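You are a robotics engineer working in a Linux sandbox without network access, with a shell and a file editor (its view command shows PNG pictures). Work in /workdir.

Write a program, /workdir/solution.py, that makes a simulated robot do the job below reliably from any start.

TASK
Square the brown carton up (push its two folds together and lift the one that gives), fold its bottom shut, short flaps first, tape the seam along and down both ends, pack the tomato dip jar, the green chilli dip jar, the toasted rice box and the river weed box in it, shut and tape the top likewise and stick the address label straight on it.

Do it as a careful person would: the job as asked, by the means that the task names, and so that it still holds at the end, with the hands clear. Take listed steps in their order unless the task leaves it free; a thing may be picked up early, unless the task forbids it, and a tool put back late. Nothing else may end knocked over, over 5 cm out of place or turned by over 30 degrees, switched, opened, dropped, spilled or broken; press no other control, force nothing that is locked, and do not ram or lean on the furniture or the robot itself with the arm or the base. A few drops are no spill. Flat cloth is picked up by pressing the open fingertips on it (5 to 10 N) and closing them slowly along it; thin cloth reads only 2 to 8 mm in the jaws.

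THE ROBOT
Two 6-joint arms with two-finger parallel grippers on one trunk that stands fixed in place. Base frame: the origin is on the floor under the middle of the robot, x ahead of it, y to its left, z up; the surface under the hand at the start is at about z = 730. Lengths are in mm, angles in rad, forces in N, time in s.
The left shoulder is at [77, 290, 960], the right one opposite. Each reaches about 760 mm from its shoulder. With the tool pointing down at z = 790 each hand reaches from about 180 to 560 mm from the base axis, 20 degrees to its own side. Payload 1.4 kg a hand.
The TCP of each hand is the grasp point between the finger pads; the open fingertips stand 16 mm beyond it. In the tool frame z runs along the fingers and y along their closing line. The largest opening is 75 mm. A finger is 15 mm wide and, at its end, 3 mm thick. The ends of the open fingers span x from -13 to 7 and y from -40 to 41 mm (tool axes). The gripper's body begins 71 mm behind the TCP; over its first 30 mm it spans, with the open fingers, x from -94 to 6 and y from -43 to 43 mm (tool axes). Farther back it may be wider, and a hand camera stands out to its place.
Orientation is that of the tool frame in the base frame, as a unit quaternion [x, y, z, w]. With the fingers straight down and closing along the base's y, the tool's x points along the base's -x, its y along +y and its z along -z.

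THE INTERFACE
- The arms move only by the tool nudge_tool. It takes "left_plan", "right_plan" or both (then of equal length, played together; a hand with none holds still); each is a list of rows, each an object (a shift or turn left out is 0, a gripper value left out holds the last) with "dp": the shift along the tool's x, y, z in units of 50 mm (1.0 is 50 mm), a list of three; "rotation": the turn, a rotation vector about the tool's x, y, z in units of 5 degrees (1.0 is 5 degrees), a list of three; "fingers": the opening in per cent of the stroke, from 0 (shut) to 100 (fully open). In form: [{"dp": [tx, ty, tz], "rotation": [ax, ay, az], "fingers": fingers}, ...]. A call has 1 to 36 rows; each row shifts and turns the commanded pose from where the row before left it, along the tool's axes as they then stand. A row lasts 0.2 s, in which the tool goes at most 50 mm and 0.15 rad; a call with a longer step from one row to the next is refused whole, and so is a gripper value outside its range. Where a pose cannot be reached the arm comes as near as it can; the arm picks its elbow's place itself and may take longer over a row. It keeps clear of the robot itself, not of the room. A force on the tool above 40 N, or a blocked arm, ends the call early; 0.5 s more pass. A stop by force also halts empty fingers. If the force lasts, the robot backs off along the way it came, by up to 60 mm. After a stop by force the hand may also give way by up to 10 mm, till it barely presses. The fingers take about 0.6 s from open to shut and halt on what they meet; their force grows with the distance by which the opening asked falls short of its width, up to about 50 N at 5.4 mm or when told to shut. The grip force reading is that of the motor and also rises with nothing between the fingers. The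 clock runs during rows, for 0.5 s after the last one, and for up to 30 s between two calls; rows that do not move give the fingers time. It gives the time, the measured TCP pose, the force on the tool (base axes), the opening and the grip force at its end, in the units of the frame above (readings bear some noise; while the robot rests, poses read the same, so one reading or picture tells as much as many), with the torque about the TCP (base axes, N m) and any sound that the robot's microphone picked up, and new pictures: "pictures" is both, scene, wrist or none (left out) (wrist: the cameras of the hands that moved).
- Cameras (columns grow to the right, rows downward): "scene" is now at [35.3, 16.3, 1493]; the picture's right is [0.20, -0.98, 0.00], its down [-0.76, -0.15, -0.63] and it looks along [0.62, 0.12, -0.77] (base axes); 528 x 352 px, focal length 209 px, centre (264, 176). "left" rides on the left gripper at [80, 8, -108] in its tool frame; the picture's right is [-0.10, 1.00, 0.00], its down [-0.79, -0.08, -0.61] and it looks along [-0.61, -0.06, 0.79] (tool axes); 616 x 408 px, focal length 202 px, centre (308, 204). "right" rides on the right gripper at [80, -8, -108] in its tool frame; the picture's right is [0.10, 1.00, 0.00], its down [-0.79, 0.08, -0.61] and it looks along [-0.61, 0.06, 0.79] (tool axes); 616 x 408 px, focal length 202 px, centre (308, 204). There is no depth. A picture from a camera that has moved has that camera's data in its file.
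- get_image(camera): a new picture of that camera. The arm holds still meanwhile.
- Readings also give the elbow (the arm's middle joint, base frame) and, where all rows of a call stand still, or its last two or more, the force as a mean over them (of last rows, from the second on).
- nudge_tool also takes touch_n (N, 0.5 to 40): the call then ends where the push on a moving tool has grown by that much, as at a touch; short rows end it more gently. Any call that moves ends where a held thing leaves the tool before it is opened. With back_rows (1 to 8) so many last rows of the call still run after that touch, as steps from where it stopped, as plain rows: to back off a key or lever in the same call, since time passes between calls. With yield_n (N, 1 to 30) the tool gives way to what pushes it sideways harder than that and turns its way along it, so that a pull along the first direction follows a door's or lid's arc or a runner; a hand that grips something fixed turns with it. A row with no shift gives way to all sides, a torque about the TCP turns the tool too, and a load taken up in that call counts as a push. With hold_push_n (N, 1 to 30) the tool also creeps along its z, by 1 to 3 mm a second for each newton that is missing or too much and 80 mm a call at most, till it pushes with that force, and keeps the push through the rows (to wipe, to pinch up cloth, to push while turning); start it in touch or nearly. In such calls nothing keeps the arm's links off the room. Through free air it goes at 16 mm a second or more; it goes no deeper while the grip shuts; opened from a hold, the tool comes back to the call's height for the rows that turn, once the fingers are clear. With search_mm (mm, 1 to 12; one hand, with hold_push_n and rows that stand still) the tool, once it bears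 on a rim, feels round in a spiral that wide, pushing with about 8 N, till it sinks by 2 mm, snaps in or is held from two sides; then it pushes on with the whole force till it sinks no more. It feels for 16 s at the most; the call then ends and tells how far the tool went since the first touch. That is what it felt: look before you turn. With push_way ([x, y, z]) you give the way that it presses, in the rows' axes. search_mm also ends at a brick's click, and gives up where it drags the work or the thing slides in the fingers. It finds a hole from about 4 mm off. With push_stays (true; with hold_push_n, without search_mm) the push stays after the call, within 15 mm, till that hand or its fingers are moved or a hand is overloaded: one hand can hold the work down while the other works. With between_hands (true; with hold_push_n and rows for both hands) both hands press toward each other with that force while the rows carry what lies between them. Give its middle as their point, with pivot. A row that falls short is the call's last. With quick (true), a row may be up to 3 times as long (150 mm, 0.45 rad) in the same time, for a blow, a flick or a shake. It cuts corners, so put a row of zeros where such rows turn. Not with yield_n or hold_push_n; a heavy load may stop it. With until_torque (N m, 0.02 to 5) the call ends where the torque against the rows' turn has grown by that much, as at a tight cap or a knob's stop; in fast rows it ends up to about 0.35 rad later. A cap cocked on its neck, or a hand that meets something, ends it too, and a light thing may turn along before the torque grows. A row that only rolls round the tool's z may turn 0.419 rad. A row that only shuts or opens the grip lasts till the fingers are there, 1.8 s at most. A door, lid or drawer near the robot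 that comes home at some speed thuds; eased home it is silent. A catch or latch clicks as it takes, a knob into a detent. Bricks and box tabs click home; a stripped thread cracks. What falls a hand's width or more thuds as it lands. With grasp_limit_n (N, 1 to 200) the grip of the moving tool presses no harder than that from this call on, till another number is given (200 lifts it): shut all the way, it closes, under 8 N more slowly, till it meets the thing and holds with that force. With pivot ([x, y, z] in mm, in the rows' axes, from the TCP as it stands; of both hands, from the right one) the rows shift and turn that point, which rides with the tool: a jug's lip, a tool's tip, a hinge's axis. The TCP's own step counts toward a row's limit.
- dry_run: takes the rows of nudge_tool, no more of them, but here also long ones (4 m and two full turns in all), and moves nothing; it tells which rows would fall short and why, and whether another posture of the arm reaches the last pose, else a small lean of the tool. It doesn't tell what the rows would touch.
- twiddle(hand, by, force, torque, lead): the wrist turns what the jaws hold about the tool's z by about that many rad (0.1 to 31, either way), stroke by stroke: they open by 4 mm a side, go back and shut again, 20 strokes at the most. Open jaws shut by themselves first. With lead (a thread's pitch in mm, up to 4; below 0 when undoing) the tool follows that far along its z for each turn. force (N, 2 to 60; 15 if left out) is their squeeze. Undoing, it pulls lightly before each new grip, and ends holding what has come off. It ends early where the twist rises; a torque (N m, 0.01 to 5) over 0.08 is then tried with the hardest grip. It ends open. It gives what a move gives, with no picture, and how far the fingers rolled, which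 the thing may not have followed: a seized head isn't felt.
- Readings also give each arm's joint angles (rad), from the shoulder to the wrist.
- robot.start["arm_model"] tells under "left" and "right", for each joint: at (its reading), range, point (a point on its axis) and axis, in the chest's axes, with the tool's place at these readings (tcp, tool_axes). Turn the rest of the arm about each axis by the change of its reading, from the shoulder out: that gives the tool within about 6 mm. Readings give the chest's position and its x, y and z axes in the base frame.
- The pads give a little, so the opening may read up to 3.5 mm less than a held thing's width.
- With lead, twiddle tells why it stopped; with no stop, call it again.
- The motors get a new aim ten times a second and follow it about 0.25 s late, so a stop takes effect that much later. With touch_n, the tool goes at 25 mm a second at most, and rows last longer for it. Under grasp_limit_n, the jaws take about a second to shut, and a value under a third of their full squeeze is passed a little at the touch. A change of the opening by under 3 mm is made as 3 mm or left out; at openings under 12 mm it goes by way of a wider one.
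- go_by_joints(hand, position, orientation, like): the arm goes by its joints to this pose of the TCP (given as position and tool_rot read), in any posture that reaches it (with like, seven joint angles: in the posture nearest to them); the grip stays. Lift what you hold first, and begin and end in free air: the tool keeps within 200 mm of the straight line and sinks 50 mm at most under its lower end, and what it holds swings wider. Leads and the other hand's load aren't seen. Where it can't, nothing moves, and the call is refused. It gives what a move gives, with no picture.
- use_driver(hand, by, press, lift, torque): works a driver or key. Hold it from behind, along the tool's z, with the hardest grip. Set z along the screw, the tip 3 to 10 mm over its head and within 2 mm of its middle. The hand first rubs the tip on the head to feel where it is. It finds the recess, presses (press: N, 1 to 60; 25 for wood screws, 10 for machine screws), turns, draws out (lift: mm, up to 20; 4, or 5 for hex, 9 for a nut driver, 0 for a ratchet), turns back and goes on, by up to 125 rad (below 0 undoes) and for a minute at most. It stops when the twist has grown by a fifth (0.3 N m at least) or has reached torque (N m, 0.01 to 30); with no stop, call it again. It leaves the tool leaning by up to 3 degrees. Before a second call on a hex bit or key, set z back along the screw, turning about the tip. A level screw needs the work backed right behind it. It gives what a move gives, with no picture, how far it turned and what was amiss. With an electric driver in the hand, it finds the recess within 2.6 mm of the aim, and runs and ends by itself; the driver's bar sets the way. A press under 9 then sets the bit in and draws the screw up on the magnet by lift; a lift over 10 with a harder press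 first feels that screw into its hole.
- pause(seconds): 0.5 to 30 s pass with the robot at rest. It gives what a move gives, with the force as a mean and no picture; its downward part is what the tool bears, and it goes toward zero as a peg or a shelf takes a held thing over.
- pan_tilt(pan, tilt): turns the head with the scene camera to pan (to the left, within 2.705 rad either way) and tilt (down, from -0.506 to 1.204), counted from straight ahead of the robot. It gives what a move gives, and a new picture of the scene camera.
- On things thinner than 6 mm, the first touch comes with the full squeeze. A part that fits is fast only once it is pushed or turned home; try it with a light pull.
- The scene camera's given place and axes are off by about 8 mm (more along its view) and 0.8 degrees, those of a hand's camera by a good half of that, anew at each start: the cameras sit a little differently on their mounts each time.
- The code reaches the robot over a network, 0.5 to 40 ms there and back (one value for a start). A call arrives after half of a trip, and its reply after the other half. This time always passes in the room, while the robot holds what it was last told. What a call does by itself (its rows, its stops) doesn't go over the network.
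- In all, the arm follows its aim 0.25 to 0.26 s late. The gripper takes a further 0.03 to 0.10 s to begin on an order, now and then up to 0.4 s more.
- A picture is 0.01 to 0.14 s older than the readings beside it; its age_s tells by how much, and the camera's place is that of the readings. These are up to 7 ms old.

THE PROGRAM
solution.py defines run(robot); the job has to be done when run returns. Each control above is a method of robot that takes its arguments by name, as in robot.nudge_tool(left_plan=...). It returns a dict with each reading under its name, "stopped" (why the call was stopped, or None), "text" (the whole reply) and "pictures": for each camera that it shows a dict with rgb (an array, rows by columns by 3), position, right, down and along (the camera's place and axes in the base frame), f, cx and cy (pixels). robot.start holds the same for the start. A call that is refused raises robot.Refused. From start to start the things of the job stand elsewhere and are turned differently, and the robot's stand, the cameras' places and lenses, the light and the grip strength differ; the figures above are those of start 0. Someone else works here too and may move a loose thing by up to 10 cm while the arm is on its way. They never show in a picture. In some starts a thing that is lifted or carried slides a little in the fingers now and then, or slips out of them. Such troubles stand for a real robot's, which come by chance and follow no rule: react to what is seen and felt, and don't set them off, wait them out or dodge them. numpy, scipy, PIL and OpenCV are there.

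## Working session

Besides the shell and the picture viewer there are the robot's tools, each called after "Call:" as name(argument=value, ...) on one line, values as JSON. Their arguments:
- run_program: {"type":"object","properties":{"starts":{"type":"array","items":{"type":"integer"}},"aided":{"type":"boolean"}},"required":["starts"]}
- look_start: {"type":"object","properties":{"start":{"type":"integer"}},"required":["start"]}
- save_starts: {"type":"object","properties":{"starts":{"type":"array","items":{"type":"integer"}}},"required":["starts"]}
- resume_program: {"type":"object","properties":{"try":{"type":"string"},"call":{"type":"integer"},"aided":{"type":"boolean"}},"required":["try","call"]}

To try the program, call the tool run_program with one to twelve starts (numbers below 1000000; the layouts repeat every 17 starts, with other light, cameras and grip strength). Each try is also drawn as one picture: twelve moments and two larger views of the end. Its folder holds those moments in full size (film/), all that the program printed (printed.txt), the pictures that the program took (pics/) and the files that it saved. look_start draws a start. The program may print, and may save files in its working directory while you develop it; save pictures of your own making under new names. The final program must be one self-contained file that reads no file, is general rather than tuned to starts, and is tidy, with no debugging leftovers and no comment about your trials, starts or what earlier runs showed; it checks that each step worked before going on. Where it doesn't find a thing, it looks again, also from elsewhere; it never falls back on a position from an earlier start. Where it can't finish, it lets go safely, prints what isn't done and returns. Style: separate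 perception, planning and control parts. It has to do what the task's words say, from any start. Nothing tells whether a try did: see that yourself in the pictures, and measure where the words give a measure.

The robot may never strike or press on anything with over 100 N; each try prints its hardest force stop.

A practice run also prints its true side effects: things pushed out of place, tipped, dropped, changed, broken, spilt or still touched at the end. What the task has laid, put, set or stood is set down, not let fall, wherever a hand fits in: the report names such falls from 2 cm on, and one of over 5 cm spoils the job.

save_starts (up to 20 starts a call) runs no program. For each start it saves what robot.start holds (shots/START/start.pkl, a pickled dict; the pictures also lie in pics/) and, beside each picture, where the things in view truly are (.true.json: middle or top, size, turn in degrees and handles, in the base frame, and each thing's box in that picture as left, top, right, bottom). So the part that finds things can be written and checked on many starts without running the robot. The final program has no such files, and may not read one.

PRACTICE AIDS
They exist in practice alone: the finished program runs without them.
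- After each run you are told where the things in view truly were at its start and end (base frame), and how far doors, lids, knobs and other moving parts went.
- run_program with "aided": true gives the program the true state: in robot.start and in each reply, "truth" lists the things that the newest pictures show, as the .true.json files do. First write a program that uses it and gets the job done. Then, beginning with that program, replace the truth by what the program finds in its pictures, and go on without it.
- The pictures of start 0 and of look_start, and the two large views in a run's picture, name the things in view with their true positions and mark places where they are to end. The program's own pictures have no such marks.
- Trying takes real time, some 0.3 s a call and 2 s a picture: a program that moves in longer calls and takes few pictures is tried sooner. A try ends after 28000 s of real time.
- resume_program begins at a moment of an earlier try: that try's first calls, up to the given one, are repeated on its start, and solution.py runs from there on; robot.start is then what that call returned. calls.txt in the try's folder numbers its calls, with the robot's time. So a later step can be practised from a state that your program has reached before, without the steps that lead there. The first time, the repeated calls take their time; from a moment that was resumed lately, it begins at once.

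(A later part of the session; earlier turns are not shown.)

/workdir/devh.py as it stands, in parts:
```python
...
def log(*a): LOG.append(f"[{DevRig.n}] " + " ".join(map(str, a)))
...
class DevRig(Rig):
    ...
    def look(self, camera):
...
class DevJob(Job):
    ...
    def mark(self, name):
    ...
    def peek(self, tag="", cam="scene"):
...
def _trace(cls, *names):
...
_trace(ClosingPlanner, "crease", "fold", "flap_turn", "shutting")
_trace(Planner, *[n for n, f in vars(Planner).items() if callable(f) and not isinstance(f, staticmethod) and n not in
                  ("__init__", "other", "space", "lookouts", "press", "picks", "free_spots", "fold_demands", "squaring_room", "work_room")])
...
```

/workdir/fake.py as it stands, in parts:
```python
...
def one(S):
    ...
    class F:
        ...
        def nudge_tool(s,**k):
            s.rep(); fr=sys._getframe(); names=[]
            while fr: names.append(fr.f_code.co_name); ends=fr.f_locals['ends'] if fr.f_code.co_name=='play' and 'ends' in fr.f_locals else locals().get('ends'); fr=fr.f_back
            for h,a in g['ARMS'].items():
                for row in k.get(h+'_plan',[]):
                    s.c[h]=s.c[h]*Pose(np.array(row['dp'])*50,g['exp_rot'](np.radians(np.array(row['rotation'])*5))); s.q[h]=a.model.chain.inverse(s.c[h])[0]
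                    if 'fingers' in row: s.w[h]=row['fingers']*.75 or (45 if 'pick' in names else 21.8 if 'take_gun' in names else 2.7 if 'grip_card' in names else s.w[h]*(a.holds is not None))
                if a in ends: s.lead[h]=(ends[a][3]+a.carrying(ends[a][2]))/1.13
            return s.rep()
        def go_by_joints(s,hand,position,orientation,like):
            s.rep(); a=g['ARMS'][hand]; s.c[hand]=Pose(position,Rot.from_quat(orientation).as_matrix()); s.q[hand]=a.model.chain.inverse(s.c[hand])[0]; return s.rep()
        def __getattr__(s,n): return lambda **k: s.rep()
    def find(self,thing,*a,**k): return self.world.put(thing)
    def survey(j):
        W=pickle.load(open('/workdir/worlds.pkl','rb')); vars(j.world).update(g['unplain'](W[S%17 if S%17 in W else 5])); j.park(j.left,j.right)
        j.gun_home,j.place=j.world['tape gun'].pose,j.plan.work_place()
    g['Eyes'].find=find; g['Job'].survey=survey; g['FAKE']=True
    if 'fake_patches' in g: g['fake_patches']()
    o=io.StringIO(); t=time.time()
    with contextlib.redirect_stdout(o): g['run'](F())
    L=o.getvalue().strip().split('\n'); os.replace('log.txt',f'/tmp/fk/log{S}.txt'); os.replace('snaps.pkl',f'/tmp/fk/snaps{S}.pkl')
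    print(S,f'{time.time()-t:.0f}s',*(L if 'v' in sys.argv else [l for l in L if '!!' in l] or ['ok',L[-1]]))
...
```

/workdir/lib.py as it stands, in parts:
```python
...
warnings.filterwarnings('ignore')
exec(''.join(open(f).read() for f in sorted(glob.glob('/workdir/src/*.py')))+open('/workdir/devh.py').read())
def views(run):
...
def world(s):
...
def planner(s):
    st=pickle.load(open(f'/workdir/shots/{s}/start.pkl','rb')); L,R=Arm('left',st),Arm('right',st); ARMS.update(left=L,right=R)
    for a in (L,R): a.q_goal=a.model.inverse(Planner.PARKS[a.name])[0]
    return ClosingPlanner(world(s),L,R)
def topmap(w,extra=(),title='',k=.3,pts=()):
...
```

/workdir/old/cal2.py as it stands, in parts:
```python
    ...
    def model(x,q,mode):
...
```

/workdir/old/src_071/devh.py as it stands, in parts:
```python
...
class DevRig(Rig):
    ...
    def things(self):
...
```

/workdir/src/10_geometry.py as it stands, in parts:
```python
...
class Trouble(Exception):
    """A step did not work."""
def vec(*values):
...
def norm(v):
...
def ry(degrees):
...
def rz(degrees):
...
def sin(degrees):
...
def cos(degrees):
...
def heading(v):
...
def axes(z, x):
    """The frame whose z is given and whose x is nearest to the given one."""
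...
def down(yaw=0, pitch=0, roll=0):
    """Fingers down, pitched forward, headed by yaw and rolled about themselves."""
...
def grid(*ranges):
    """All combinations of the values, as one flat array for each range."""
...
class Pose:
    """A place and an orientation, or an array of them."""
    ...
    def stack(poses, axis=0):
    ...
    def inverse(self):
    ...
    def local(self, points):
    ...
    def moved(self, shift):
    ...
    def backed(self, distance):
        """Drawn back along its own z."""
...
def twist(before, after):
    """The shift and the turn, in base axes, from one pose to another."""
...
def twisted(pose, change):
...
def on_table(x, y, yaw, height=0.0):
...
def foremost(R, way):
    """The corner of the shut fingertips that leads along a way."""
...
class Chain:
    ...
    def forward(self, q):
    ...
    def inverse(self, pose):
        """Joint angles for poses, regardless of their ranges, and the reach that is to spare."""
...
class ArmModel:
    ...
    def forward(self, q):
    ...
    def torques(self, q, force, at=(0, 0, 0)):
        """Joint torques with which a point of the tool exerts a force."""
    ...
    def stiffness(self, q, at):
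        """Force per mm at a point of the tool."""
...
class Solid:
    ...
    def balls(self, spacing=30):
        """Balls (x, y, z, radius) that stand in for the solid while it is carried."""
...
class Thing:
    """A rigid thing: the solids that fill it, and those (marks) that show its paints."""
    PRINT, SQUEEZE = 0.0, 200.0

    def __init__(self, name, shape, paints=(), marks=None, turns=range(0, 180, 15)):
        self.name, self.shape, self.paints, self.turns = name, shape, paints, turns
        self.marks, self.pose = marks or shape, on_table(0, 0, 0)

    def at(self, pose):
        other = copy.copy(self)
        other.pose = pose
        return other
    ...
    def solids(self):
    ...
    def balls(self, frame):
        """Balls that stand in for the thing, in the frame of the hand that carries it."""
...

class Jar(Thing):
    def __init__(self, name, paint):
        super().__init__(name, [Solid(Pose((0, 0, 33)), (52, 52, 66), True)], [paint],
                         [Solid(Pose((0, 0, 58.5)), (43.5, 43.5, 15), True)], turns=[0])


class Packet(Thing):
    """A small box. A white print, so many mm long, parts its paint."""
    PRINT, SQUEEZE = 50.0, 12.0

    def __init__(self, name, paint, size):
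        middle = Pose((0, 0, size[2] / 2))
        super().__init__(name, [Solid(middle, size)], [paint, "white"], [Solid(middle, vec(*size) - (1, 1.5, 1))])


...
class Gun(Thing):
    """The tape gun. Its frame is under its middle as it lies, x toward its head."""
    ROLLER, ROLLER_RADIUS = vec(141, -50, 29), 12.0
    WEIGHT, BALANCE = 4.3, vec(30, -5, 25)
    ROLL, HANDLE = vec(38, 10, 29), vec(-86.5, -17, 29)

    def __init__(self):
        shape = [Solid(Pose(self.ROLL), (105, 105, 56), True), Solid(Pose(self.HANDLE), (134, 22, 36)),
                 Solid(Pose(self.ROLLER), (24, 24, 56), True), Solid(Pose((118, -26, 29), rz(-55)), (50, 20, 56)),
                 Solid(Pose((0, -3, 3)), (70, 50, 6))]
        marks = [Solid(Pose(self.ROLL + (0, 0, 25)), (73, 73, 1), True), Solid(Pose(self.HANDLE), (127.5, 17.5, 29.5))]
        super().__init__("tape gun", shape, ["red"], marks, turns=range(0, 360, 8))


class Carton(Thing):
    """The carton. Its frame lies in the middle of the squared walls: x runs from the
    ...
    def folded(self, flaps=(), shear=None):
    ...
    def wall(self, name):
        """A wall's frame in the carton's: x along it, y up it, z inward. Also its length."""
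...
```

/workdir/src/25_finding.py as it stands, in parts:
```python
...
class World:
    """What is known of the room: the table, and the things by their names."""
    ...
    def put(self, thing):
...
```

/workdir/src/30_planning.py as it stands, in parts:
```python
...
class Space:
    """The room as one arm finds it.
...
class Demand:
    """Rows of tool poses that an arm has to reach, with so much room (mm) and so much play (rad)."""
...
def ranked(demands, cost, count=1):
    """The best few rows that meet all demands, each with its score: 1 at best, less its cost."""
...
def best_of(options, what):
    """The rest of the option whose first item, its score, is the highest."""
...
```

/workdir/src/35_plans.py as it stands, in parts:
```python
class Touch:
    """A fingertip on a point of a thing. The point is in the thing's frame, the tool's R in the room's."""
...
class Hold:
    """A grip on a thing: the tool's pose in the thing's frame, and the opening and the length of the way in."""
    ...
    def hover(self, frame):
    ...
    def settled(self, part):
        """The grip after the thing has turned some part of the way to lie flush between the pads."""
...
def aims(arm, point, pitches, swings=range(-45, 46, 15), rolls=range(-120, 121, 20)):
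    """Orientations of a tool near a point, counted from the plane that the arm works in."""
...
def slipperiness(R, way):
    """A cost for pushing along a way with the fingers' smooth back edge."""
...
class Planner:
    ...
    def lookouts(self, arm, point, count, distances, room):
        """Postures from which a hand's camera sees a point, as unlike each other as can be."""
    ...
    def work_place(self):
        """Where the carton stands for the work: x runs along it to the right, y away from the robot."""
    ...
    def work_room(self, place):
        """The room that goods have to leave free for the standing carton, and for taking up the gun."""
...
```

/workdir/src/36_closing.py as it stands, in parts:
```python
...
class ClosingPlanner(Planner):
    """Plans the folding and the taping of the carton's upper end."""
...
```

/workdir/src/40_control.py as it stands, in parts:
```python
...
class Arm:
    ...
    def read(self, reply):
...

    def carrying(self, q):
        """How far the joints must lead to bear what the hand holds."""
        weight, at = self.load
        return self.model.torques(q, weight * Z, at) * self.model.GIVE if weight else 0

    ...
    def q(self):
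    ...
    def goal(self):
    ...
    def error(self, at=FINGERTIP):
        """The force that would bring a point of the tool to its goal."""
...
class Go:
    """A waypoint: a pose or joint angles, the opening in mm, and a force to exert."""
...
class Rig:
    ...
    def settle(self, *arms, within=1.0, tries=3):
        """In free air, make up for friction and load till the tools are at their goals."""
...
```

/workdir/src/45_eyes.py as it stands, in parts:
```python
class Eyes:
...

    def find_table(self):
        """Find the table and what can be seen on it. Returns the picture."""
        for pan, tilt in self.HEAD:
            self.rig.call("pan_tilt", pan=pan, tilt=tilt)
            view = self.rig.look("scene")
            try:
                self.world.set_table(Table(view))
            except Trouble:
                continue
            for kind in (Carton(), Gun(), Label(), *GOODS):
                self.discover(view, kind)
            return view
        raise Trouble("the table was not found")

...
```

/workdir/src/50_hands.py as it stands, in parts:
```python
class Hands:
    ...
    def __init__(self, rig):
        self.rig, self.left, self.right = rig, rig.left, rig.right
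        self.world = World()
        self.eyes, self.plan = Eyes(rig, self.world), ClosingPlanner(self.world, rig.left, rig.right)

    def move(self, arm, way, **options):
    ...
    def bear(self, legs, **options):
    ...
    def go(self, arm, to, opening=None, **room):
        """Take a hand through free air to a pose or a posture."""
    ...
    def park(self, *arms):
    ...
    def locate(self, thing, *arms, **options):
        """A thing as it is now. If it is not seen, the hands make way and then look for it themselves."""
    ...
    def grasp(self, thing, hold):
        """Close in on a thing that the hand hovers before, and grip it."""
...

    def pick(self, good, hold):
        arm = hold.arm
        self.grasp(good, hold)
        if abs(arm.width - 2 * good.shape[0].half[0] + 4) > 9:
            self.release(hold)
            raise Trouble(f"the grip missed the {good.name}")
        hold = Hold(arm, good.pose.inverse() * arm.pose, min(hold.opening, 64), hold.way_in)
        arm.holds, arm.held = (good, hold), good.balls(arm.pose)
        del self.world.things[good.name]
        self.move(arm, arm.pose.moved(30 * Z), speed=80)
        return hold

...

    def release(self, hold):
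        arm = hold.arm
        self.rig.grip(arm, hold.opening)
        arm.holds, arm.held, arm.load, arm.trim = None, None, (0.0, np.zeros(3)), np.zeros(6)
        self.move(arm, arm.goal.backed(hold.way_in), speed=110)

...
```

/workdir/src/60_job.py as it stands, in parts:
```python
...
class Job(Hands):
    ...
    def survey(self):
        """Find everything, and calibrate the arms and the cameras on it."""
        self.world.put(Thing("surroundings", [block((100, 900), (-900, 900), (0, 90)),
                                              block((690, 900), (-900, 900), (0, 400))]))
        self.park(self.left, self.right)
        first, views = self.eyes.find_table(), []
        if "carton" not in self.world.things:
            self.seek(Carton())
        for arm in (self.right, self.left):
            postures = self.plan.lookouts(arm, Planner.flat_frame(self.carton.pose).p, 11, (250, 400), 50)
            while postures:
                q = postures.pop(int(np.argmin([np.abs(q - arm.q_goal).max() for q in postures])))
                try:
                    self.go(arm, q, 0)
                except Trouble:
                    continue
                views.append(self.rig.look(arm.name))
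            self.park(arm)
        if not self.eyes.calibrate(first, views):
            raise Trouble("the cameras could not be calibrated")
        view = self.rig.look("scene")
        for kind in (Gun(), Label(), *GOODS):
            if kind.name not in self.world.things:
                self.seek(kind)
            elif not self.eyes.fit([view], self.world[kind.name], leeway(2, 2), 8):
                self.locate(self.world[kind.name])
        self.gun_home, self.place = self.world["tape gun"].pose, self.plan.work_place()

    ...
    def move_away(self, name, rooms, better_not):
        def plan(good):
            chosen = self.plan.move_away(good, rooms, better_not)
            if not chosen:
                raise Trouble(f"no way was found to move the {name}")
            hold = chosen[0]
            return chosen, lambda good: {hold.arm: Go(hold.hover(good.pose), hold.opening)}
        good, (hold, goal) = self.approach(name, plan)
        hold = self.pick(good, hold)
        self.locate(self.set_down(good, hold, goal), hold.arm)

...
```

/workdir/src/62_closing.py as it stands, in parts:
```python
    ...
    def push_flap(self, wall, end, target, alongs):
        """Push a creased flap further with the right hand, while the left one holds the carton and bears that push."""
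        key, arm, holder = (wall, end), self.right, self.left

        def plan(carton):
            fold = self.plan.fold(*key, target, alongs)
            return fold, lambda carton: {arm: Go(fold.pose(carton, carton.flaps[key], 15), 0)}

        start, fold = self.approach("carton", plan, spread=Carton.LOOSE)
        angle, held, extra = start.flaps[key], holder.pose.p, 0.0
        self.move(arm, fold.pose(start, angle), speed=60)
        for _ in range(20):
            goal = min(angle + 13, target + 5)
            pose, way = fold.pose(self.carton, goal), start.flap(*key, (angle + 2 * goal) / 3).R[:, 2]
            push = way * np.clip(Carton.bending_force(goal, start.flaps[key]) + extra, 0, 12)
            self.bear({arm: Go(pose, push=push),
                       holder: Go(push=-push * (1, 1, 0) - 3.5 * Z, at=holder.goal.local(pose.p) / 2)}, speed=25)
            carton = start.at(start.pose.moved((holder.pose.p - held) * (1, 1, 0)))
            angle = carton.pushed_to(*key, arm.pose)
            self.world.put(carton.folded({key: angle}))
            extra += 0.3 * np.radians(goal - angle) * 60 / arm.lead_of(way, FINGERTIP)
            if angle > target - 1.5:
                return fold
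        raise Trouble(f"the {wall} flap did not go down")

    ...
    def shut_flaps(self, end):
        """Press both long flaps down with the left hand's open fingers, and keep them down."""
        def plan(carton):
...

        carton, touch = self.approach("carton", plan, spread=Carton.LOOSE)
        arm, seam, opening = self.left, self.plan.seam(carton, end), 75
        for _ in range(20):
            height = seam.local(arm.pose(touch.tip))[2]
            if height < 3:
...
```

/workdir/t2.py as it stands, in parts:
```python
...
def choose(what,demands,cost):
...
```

```bash
cd /workdir && cat > src/37_taping.py <<'E'


class TapingPlanner(ClosingPlanner):
    """Plans the work with the tape gun, which the right hand holds from behind and leads from right to left."""
    ROLLING, HOLDING = 5.5, 9.5

    # The roller's way in the seam's frame: along, height, the gun's tilt, the way of pressing (90 is down), the force.
    FIRST_END = ((-145, -55, -8, 0, 0), (-120.5, -55, -8, 0, 0), (-120.5, -55, -8, 0, ROLLING), (-120.5, -32, -8, 0, ROLLING),
                 (-120.5, -10, -8, 0, ROLLING), (-120, -3, -8, 10, 2), (-116, 7, -8, 45, 1.5), (-105, 12, -8, 90, 2),
                 (-99, 12, -8, 90, ROLLING), (-60, 12, -4, 90, ROLLING), (-20, 12, 0, 90, ROLLING))
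    MIDDLE = ((20, 12, 18, 90, ROLLING), (58, 12, 37, 90, ROLLING), (96, 12, 56, 90, ROLLING))
    LAST_END = ((101, 12, 58, 90, 2), (111, 9, 60, 120, 1), (118, 1, 60, 160, 1), (120.5, -7, 60, 180, 2),
                (120.5, -10, 60, 180, ROLLING), (120.5, -32, 60, 180, ROLLING), (120.5, -55, 60, 180, ROLLING))
    CUT = ((120.5, -55, 47, 180, 3), (120.5, -55, 36, 180, 2), (120.5, -55, 27, 180, 1), (130, -55, 30, 180, 0),
           (160, -45, 35, 180, 0))

    @staticmethod
    def gun_on(seam, along, height, tilt, *_):
        R = ry(tilt) @ axes(Y, -Z)
        return seam * Pose(vec(along, 0, height) - R @ Gun.ROLLER, R)

    def stroke(self, end, way, grips):
        seam = self.seam(self.world["carton"], end)
        return [self.gun_on(seam, *step) * grips for step in way]

    @staticmethod
    def gun_grips(along, yaw, pitch):
        return Pose(np.stack(np.broadcast_arrays(along, -16.0, 27.0), -1), down(yaw, pitch))

    def gun_demand(self, poses):
        """The right hand takes up or lays down the gun."""
        space = self.space(self.right, 55, touch=[World.TOP], skip=["tape gun"], other=None)
        space.held = None
        return Demand(space, [poses.backed(70), poses, poses.moved(30 * Z)], 10, 0.15)

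    def taping_hold(self, end):
        """The hold from behind, as near to the gun's weight as can be, with which the hand reaches the whole stroke."""
        along, pitch = grid((-62, -72, -84, -96), (-8, -14, -20, -26))
        grips, way = self.gun_grips(along, 180, pitch), self.FIRST_END[::2] + self.MIDDLE + self.LAST_END[::2] + self.CUT[::2]
        demand = Demand(self.space(self.right, 22, skip=["tape gun"], other=None), self.stroke(end, way, grips), 10, 0.25)
        return Hold(self.right, grips[choose("lead the tape gun", [demand], -along / 200 - pitch / 400)], 55, 70)

    def takes_gun(self, hold):
        return bool(ranked([self.gun_demand(Pose.stack([self.world["tape gun"].pose * hold.pose]))], 0))

    def gun_turn(self, goals, costs=0, demands=()):
        """A hold from ahead on the gun, and the one of some poses to which it is carried."""
        gun, options = self.world["tape gun"], []
        along, pitch = grid((-48, -60), (0, 15, 30, 45))
        grips, cost = self.gun_grips(along, 0, pitch), np.abs(pitch - 25) / 200 - along / 200
        for row, merit in ranked([self.gun_demand(gun.pose * grips)], cost, len(cost)):
            options += [(score + merit, Hold(self.right, grips[row], 55, 70), goals[i])
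                        for i, score in ranked([self.gun_demand(goals * grips[row]), *demands], costs)]
        return best_of(options, "turn the tape gun")

    def gun_turn_for(self, hold):
        """How to turn the gun so that it can be taken with a hold from behind."""
        gun = self.world["tape gun"]
        dx, dy, yaw = grid(range(-90, 241, 30), range(-120, 91, 30), range(20, 91, 10))
        goals = Pose(gun.pose(Gun.BALANCE) + np.column_stack([dx, dy, 0 * dx]), rz(yaw)) * Pose(-Gun.BALANCE)
        gap = gun.gap([*self.world.solids("table", gun.name), self.work_room(self.place_of(self.world["carton"]))[0]], goals)
        inset = self.world.table.inset(goals[:, None](vec(Gun.ROLL, Gun.ROLLER, (-30, -3, 0)))).min(1)
        cost = np.hypot(dx, dy) / 600 + yaw / 400 + np.maximum(0, 40 - gap) / 100 + np.maximum(0, 50 - inset) / 100
        return self.gun_turn(goals, np.where((gap > 8) & (inset > 15), cost, np.inf), [self.gun_demand(goals * hold.pose)])

    @staticmethod
    def place_of(carton):
        return on_table(*carton.pose.p[:2], heading(carton.pose.R[:, 0]))

    def steadying(self, end):
        """A left fingertip on the shut end, which holds the carton against the roller on its left wall."""
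        carton, arm = self.world["carton"], self.left
        seam, poses = self.seam(carton, end), self.stroke(end, self.MIDDLE[-1:] + self.LAST_END[3::3] + self.CUT[2::2], self.right.holds[1].pose)
        push, turns = self.holding(-self.ROLLING * seam.R[:, 0]), aims(arm, seam.p, range(20, 71, 10), range(-60, 61, 15))
        along, aside, row = grid((0, 25, 50), (-10, -30, -50), range(len(turns)))
        R = turns[row.astype(int)]
        touch = Touch(np.column_stack([along, aside, 0 * along]), R, foremost(R, -Z))
        centres, radii = self.right.balls(poses)
        other = (centres.reshape(-1, 3), np.tile(radii, len(poses)))
        demand = Demand(self.space(arm, 0, touch=[carton], other=other), [touch.pose(seam, 25 * Z), touch.pose(seam)], 15, 0.2)
        leaning = arm.model.forward(demand.q[:, 1] + arm.model.torques(demand.q[:, 1], push, touch.tip) * arm.model.GIVE)
        lead = leaning.gap(touch.pose(seam))[0]
        cost = -aside / 150 + lead / 200 + np.maximum(0, lead - 100) / 40 + slipperiness(R, -Z)
        row = choose("steady the carton", [demand, Demand(Space(arm.model, 0, [], other=other), [leaning], 5, 0.05)], cost)
        return Touch(touch.point[row], R[row], touch.tip[row])

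    def holding(self, press):
        """The left hand's force on the carton while the roller presses on it. The table bears the rest."""
        return -self.HOLDING * Z - 0.72 * press * (1, 1, 0)
E
cat > src/63_taping.py <<'E'

    # ---------------------------------------------------------------- taping

    def take_gun(self, plan):
        """Pick the gun up. The plan gives a hold and anything else, and that is returned."""
        def approach(gun):
            hold, _ = chosen = plan()
            return chosen, lambda gun: {hold.arm: Go(hold.hover(gun.pose), hold.opening)}

        gun, (hold, rest) = self.approach("tape gun", approach)
        self.gun_home = self.gun_home or gun.pose
        self.pick(gun, hold)
        return rest

    def lay_gun(self, goal):
        self.locate(self.set_down(self.right, goal), self.right)

    def tape(self, end):
        """Shut the long flaps and tape them: up the right wall, along the seam and down the left wall."""
        plan, left, right = self.plan, self.left, self.right
        hold = plan.taping_hold(end)
        if not plan.takes_gun(hold):
            self.lay_gun(self.take_gun(lambda: plan.gun_turn_for(hold)))
        rest = self.take_gun(lambda: (hold, self.world["tape gun"].pose))
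        self.go(right, plan.stroke(end, [(-190, 0, -8)], right.holds[1].pose)[0])
        touch = self.shut_flaps(end)
        self.go(right, plan.stroke(end, plan.FIRST_END, right.holds[1].pose)[0])
        self.rig.settle(right)
        self.eyes.check_grip(right)
        self.roll(end, plan.FIRST_END, touch)
        self.lift_off(left, touch)
        self.park(left)
        self.roll(end, plan.MIDDLE)
        touch = plan.steadying(end)
        seam = plan.seam(self.carton, end)
        self.go(left, touch.pose(seam, 25 * Z), 0)
        self.rig.settle(left, within=2)
        self.move(left, touch.pose(seam), speed=50)
        self.bear({left: Go(push=plan.holding(0 * Z), at=touch.tip)})
        self.roll(end, plan.LAST_END + plan.CUT, touch)
        self.lift_off(left, touch)
        self.park(left)
        self.lay_gun(rest)

    def roll(self, end, way, touch=None):
        """Lead the gun's roller along a way. The left hand, if it has a touch on the carton, bears the roller's push."""
        arm, seam, drag = self.right, self.plan.seam(self.carton, end), 0.3
        grip = arm.holds[1].pose
        roller = grip.inverse()(Gun.ROLLER)
        for pose, (*_, angle, force) in zip(self.plan.stroke(end, way, grip), way):
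            inward, ahead = vec((cos(angle), 0, -sin(angle)), (sin(angle), 0, cos(angle))) @ seam.R.T
            legs = {arm: Go(pose, push=force * inward + drag * (force > 0) * ahead, at=roller)}
            if touch:
                legs[self.left] = Go(push=self.plan.holding(force * inward), at=touch.tip)
            self.bear(legs, speed=45)
            lag = (arm.goal(roller) - arm.pose(roller)) @ ahead
            drag = np.clip(drag + 0.6 * lag * ahead @ arm.model.stiffness(arm.q, roller) @ ahead, 0, 2)
E
python - <<'E'
s=open('/workdir/src/62_closing.py').read()
i=s.index("        for _ in range(20):\n            height = seam.local")
s=s[:i]+'''        for _ in range(16):
            height = seam.local(arm.pose(touch.tip))[2]
            if height < 9:
                self.bear({arm: Go(touch.pose(seam), 24, self.plan.holding(0 * Z), touch.tip)}, speed=70)
                self.world.put(carton.folded({(wall, end): 90 for wall in Carton.HINGE}))
                return touch
            opening = min(opening, np.interp(height, (4, 14, 24, 32, 38), (24, 32, 46, 60, 75)))
            push = arm.push + 0.9 * arm.error(touch.tip)
            self.move(arm, Go(touch.pose(seam, (height - 14) * Z), opening, push * min(1, 10.5 / norm(push)), touch.tip), speed=70)
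        raise Trouble("the long flaps did not go down")
'''
s=s.replace('''        arm, seam, opening = self.left, self.plan.seam(carton, end), 75
''','''        arm, seam, opening = self.left, self.plan.seam(carton, end), 75
''')
open('/workdir/src/62_closing.py','w').write(s)

s=open('/workdir/src/50_hands.py').read()
i=s.index("    def pick(self"); k=s.index("    def release(self")
s=s[:i]+'''    def pick(self, thing, hold):
        arm = hold.arm
        self.grasp(thing, hold)
        if abs(arm.width - thing.GIRTH) > 8:
            self.release(hold)
            raise Trouble(f"the grip missed the {thing.name}")
        arm.take(thing, Hold(arm, hold.pose, min(hold.opening, 64), hold.way_in))
        del self.world.things[thing.name]
        self.move(arm, arm.pose.moved(30 * Z), speed=80)

    def set_down(self, arm, goal, height=30):
        """Carry what a hand holds to a pose and let it go there."""
        thing, hold = arm.holds
        pose = goal * hold.settled(0.5)
        self.go(arm, pose.moved(height * Z))
        self.rig.settle(arm, within=1.5)
        self.move(arm, pose.moved(-3 * Z), speed=50)
        arm.load, arm.trim = (0.0, np.zeros(3)), np.zeros(6)
        self.move(arm, pose)
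        self.release(hold)
        return self.world.put(thing.at(goal))

    def lift_off(self, arm, touch):
        """Ease a pressing fingertip and raise it."""
        self.bear({arm: Go(arm.pose, push=0 * Z, at=touch.tip)})
        self.move(arm, arm.goal.moved(30 * Z))

'''+s[k:]
s=s.replace("ClosingPlanner(self.world","TapingPlanner(self.world")
s=s.replace("        arm.holds, arm.held, arm.load, arm.trim = None, None, (0.0, np.zeros(3)), np.zeros(6)\n","        arm.holds, arm.held, arm.trim = None, None, np.zeros(6)\n")
open('/workdir/src/50_hands.py','w').write(s)

s=open('/workdir/src/60_job.py').read()
s=s.replace('''        hold = self.pick(good, hold)
        self.locate(self.set_down(good, hold, goal), hold.arm)''','''        self.pick(good, hold)
        self.locate(self.set_down(hold.arm, goal), hold.arm)''')
s=s.replace('''        self.gun_home, self.place = self.world["tape gun"].pose, self.plan.work_place()''','''        self.place = self.plan.work_place()''')
open('/workdir/src/60_job.py','w').write(s)

s=open('/workdir/src/40_control.py').read()
s=s.replace('''    def carrying(self, q):''','''    def take(self, thing, hold):
        """Note that the hand holds a thing, both being where they are now."""
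        hold.pose = thing.pose.inverse() * self.pose
        self.holds, self.held = (thing, hold), thing.balls(self.pose)
        self.load = (thing.WEIGHT, hold.pose.local(thing.BALANCE))

    def carrying(self, q):''')
open('/workdir/src/40_control.py','w').write(s)

s=open('/workdir/src/10_geometry.py').read()
s=s.replace('''    PRINT, SQUEEZE = 0.0, 200.0
''','''    PRINT, SQUEEZE, GIRTH = 0.0, 200.0, 45.0
    WEIGHT, BALANCE = 0.0, np.zeros(3)
''')
s=s.replace('''        self.marks, self.pose = marks or shape, on_table(0, 0, 0)
''','''        self.marks, self.pose = marks or shape, on_table(0, 0, 0)
''')
s=s.replace('''    PRINT, SQUEEZE = 50.0, 12.0''','''    PRINT, SQUEEZE, GIRTH = 50.0, 12.0, 42.0''')
s=s.replace('''    WEIGHT, BALANCE = 4.3, vec(30, -5, 25)''','''    GIRTH, WEIGHT, BALANCE = 22.0, 4.3, vec(30, -5, 25)''')
s=s.replace('''class Jar(Thing):''','''class Gripped(Thing):
    """A thing in a hand. It shifts and turns along the tool's axes."""

    def __init__(self, thing, grip, tool):
        super().__init__(thing.name, thing.shape, thing.paints, thing.marks)
        self.pose, self.tool = tool * grip.inverse(), tool

    def changed(self, change):
        return self.at(self.tool * twisted(Pose(), change) * self.tool.inverse() * self.pose)


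class Jar(Thing):''')
open('/workdir/src/10_geometry.py','w').write(s)

s=open('/workdir/src/45_eyes.py').read()
s=s.replace('''    def find_table(self):''','''    def check_grip(self, arm):
        """See how a thing has slid in the fingers."""
        thing, hold = arm.holds
        if abs(arm.width - thing.GIRTH) > 10:
            raise Trouble(f"the {thing.name} slipped out of the fingers")
        arm.held = None
        views = [self.rig.look(arm.name), self.rig.look("scene")]
        expected = Gripped(thing, hold.pose, arm.pose)
        fit = self.fit(views, expected, vec(6, 0.5, 6, *np.radians([0.5, 5, 0.5])), 14)
        arm.take(thing.at((fit.thing if fit else expected).pose), hold)

    def find_table(self):''')
open('/workdir/src/45_eyes.py','w').write(s)

s=open('/workdir/fake.py').read()
s=s.replace("(45 if 'pick' in names else 21.8 if 'take_gun' in names else","(21.8 if 'take_gun' in names else 45 if 'pick' in names else")
s=s.replace("j.gun_home,j.place=j.world['tape gun'].pose,j.plan.work_place()","j.place=j.plan.work_place()")
s=s.replace("g['Eyes'].find=find;","g['Eyes'].find=find; g['Eyes'].check_grip=lambda *a:None;")
open('/workdir/fake.py','w').write(s)
s=open('/workdir/devh.py').read()
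s=s.replace('''_trace(Planner,''','''_trace(TapingPlanner, "taping_hold", "gun_turn", "steadying")
_trace(Planner,''')
open('/workdir/devh.py','w').write(s)
s=open('/workdir/lib.py').read()
s=s.replace("ClosingPlanner(world(s)","TapingPlanner(world(s)")
open('/workdir/lib.py','w').write(s)
E
grep -n "def twisted" -A3 src/10_geometry.py; grep -n "def axes" -A6 src/10_geometry.py
cat > x.py <<'E'
RESUME=('092_start*','folded')
def main(j):
    L,R=j.left,j.right; j.gun_home=None
    mv=j.rig.play
    def spy(steps,options):
        mv(steps,options)
        if R.holds and R.push.any():
            S=j.plan.seam(j.carton,'bottom'); g=R.holds[1].pose
            log('roller',S.local(R.pose(g.inverse()(Gun.ROLLER))))
            j.peek()
    j.rig.play=spy
    cg=j.eyes.check_grip
    def cg2(arm):
        g=arm.holds[1].pose; cg(arm); log('slip',np.array(twist(g.inverse(),arm.holds[1].pose.inverse()))*(1,1,1,57,57,57),[v for k,v in j.rig.seen.items() if 'gun' in k]); j.mark('ready')
    j.eyes.check_grip=cg2
    j.tape('bottom'); j.mark('taped')
    S=j.plan.seam(j.carton,'bottom')
    for a,u in((L,110),(R,-110)):
        j.go(a,j.plan.lookouts(a,S((u*1.5,0,-20)),1,(150,250),30)[0]); j.rig.look(a.name); j.park(a)
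    j.peek()
E
./mk.sh 5 v | tail; grep plan /tmp/fk/log5.txt
```

```text
163:def twisted(pose, change):
164-    return Pose(pose.p + change[:3], exp_rot(change[3:6]) @ pose.R)
165-
166-
89:def axes(z, x):
90-    """The frame whose z is given and whose x is nearest to the given one."""
91-    z = unit(z)
92-    x = unit(x - z * (x * z).sum(-1, keepdims=True))
93-    return np.stack(np.broadcast_arrays(x, cross(z, x), z), -1)
94-
95-
5 6s [357] == ready [477] == taped calls 484
[322] plan taping_hold 0.0s Hold(right <[-62. -16.  27.] x[94. -0. 34.] z[ 34.  -0. -94.]> 55)
[322] plan gun_turn 0.2s Hold(right <[-48. -16.  27.] x[-87.   0. -50.] z[ 50.   0. -87.]> 55) <[ 563. -461.  730.] x[77. 64.  0.] z[  0.   0. 100.]>
[341] plan shutting 0.0s Touch([55.  0.  0.] z[ 44. -56. -71.] x[-44.  56. -71.])
[419] plan steadying 1.2s Touch([ 50. -50.   0.] z[ -5. -97. -24.] x[-24.  25. -94.])
```

Call:
resume_program(try="092_start5", call=322, aided=true)

```text
start 5: the program ran to its end; ended at 541 s after 198 calls; force stops 0; side effects: none; picture: runs/093_start5/film.png
truly, at the start (base frame, mm): brown carton middle [442.0, -131.0, 732.0], turned -83.0 degrees; tomato dip jar middle [474.0, 133.0, 763.0], turned -75.0 degrees; brown carton inside top [400.0, -136.0, 808.0], turned -83.0 degrees; green chilli dip jar middle [381.0, 132.0, 763.0], turned -157.0 degrees; toasted rice box middle [627.0, 25.0, 750.0], turned 73.0 degrees; river weed box middle [582.0, 121.0, 747.0], turned -123.0 degrees; address label middle [736.0, 132.0, 805.0], turned -97.0 degrees; brown carton left bottom flap middle [356.0, -112.0, 738.0], turned to 0.0 degrees (shut 90.0, open 0.0); brown carton front bottom flap middle [356.0, -142.0, 732.0], turned to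 0.0 degrees (shut 90.0, open 0.0); brown carton left wall middle [438.0, -101.0, 738.0], turned to 2.0 degrees (shut 90.0, open 0.0); brown carton back bottom flap middle [376.0, -291.0, 741.0], turned to 0.0 degrees (shut 90.0, open 0.0); black die middle [516.0, 440.0, 742.0], turned -90.0 degrees; brass die middle [516.0, 360.0, 742.0], turned -90.0 degrees; brown carton back wall middle [461.0, -280.0, 741.0], turned to 178.0 degrees (shut 90.0, open 0.0); brown carton left top flap middle [520.0, -91.0, 738.0], turned to 0.0 degrees (shut 90.0, open 0.0); brown carton front top flap middle [528.0, -120.0, 732.0], turned to 0.0 degrees (shut 90.0, open 0.0)
truly, at the end (base frame, mm): brown carton middle [295.0, 70.0, 846.0], turned -74.0 degrees; brown carton inside top [367.0, 90.0, 893.0], turned -74.0 degrees; green chilli dip jar middle [359.0, 220.0, 763.0], turned -158.0 degrees; toasted rice box middle [627.0, 25.0, 750.0], turned 73.0 degrees; river weed box middle [582.0, 121.0, 747.0], turned -123.0 degrees; address label middle [736.0, 132.0, 805.0], turned -97.0 degrees; brown carton left bottom flap middle [348.0, 153.0, 895.0], turned to 88.8 degrees (shut 90.0, open 0.0); brown carton front bottom flap middle [320.0, 78.0, 919.0], turned to 52.9 degrees (shut 90.0, open 0.0); black die middle [516.0, 440.0, 742.0], turned -90.0 degrees; brown carton back bottom flap middle [415.0, 98.0, 930.0], turned to 43.0 degrees (shut 90.0, open 0.0); brass die middle [516.0, 360.0, 742.0], turned -90.0 degrees; copper die middle [516.0, 280.0, 742.0], turned -90.0 degrees; brown carton back wall middle [445.0, 105.0, 855.0], turned to 92.6 degrees (shut 90.0, open 0.0); brown carton front top flap middle [301.0, 70.0, 760.0], turned to 0.3 degrees (shut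 90.0, open 0.0); brown carton right bottom flap middle [387.0, 21.0, 897.0], turned to 88.6 degrees (shut 90.0, open 0.0)
truly, parts that move: brown carton left bottom flap turns from 90 (shut) to 0 (open) degrees: 0 at the start, 0 to 105.2 on the way, 88.8 at the end; brown carton front bottom flap turns from 90 (shut) to 0 (open) degrees: 0 at the start, -1.5 to 90.3 on the way, 52.9 at the end; brown carton left wall turns from 90 (shut) to 0 (open) degrees: 2 at the start, 2 to 97.3 on the way, 87.4 at the end; brown carton back bottom flap turns from 90 (shut) to 0 (open) degrees: 0 at the start, -8 to 90.3 on the way, 43 at the end; brown carton back wall turns from 90 (shut) to 0 (open) degrees: 178 at the start, 82.7 to 178 on the way, 92.6 at the end; brown carton left top flap turns from 90 (shut) to 0 (open) degrees: 0 at the start, 0 to 0 on the way, 0 at the end; brown carton front top flap turns from 90 (shut) to 0 (open) degrees: 0 at the start, -0.2 to 2.7 on the way, 0.3 at the end; brown carton right bottom flap turns from 90 (shut) to 0 (open) degrees: -0 at the start, -0 to 160.9 on the way, 88.6 at the end
[380] == ready
[513] == taped
calls 520
```

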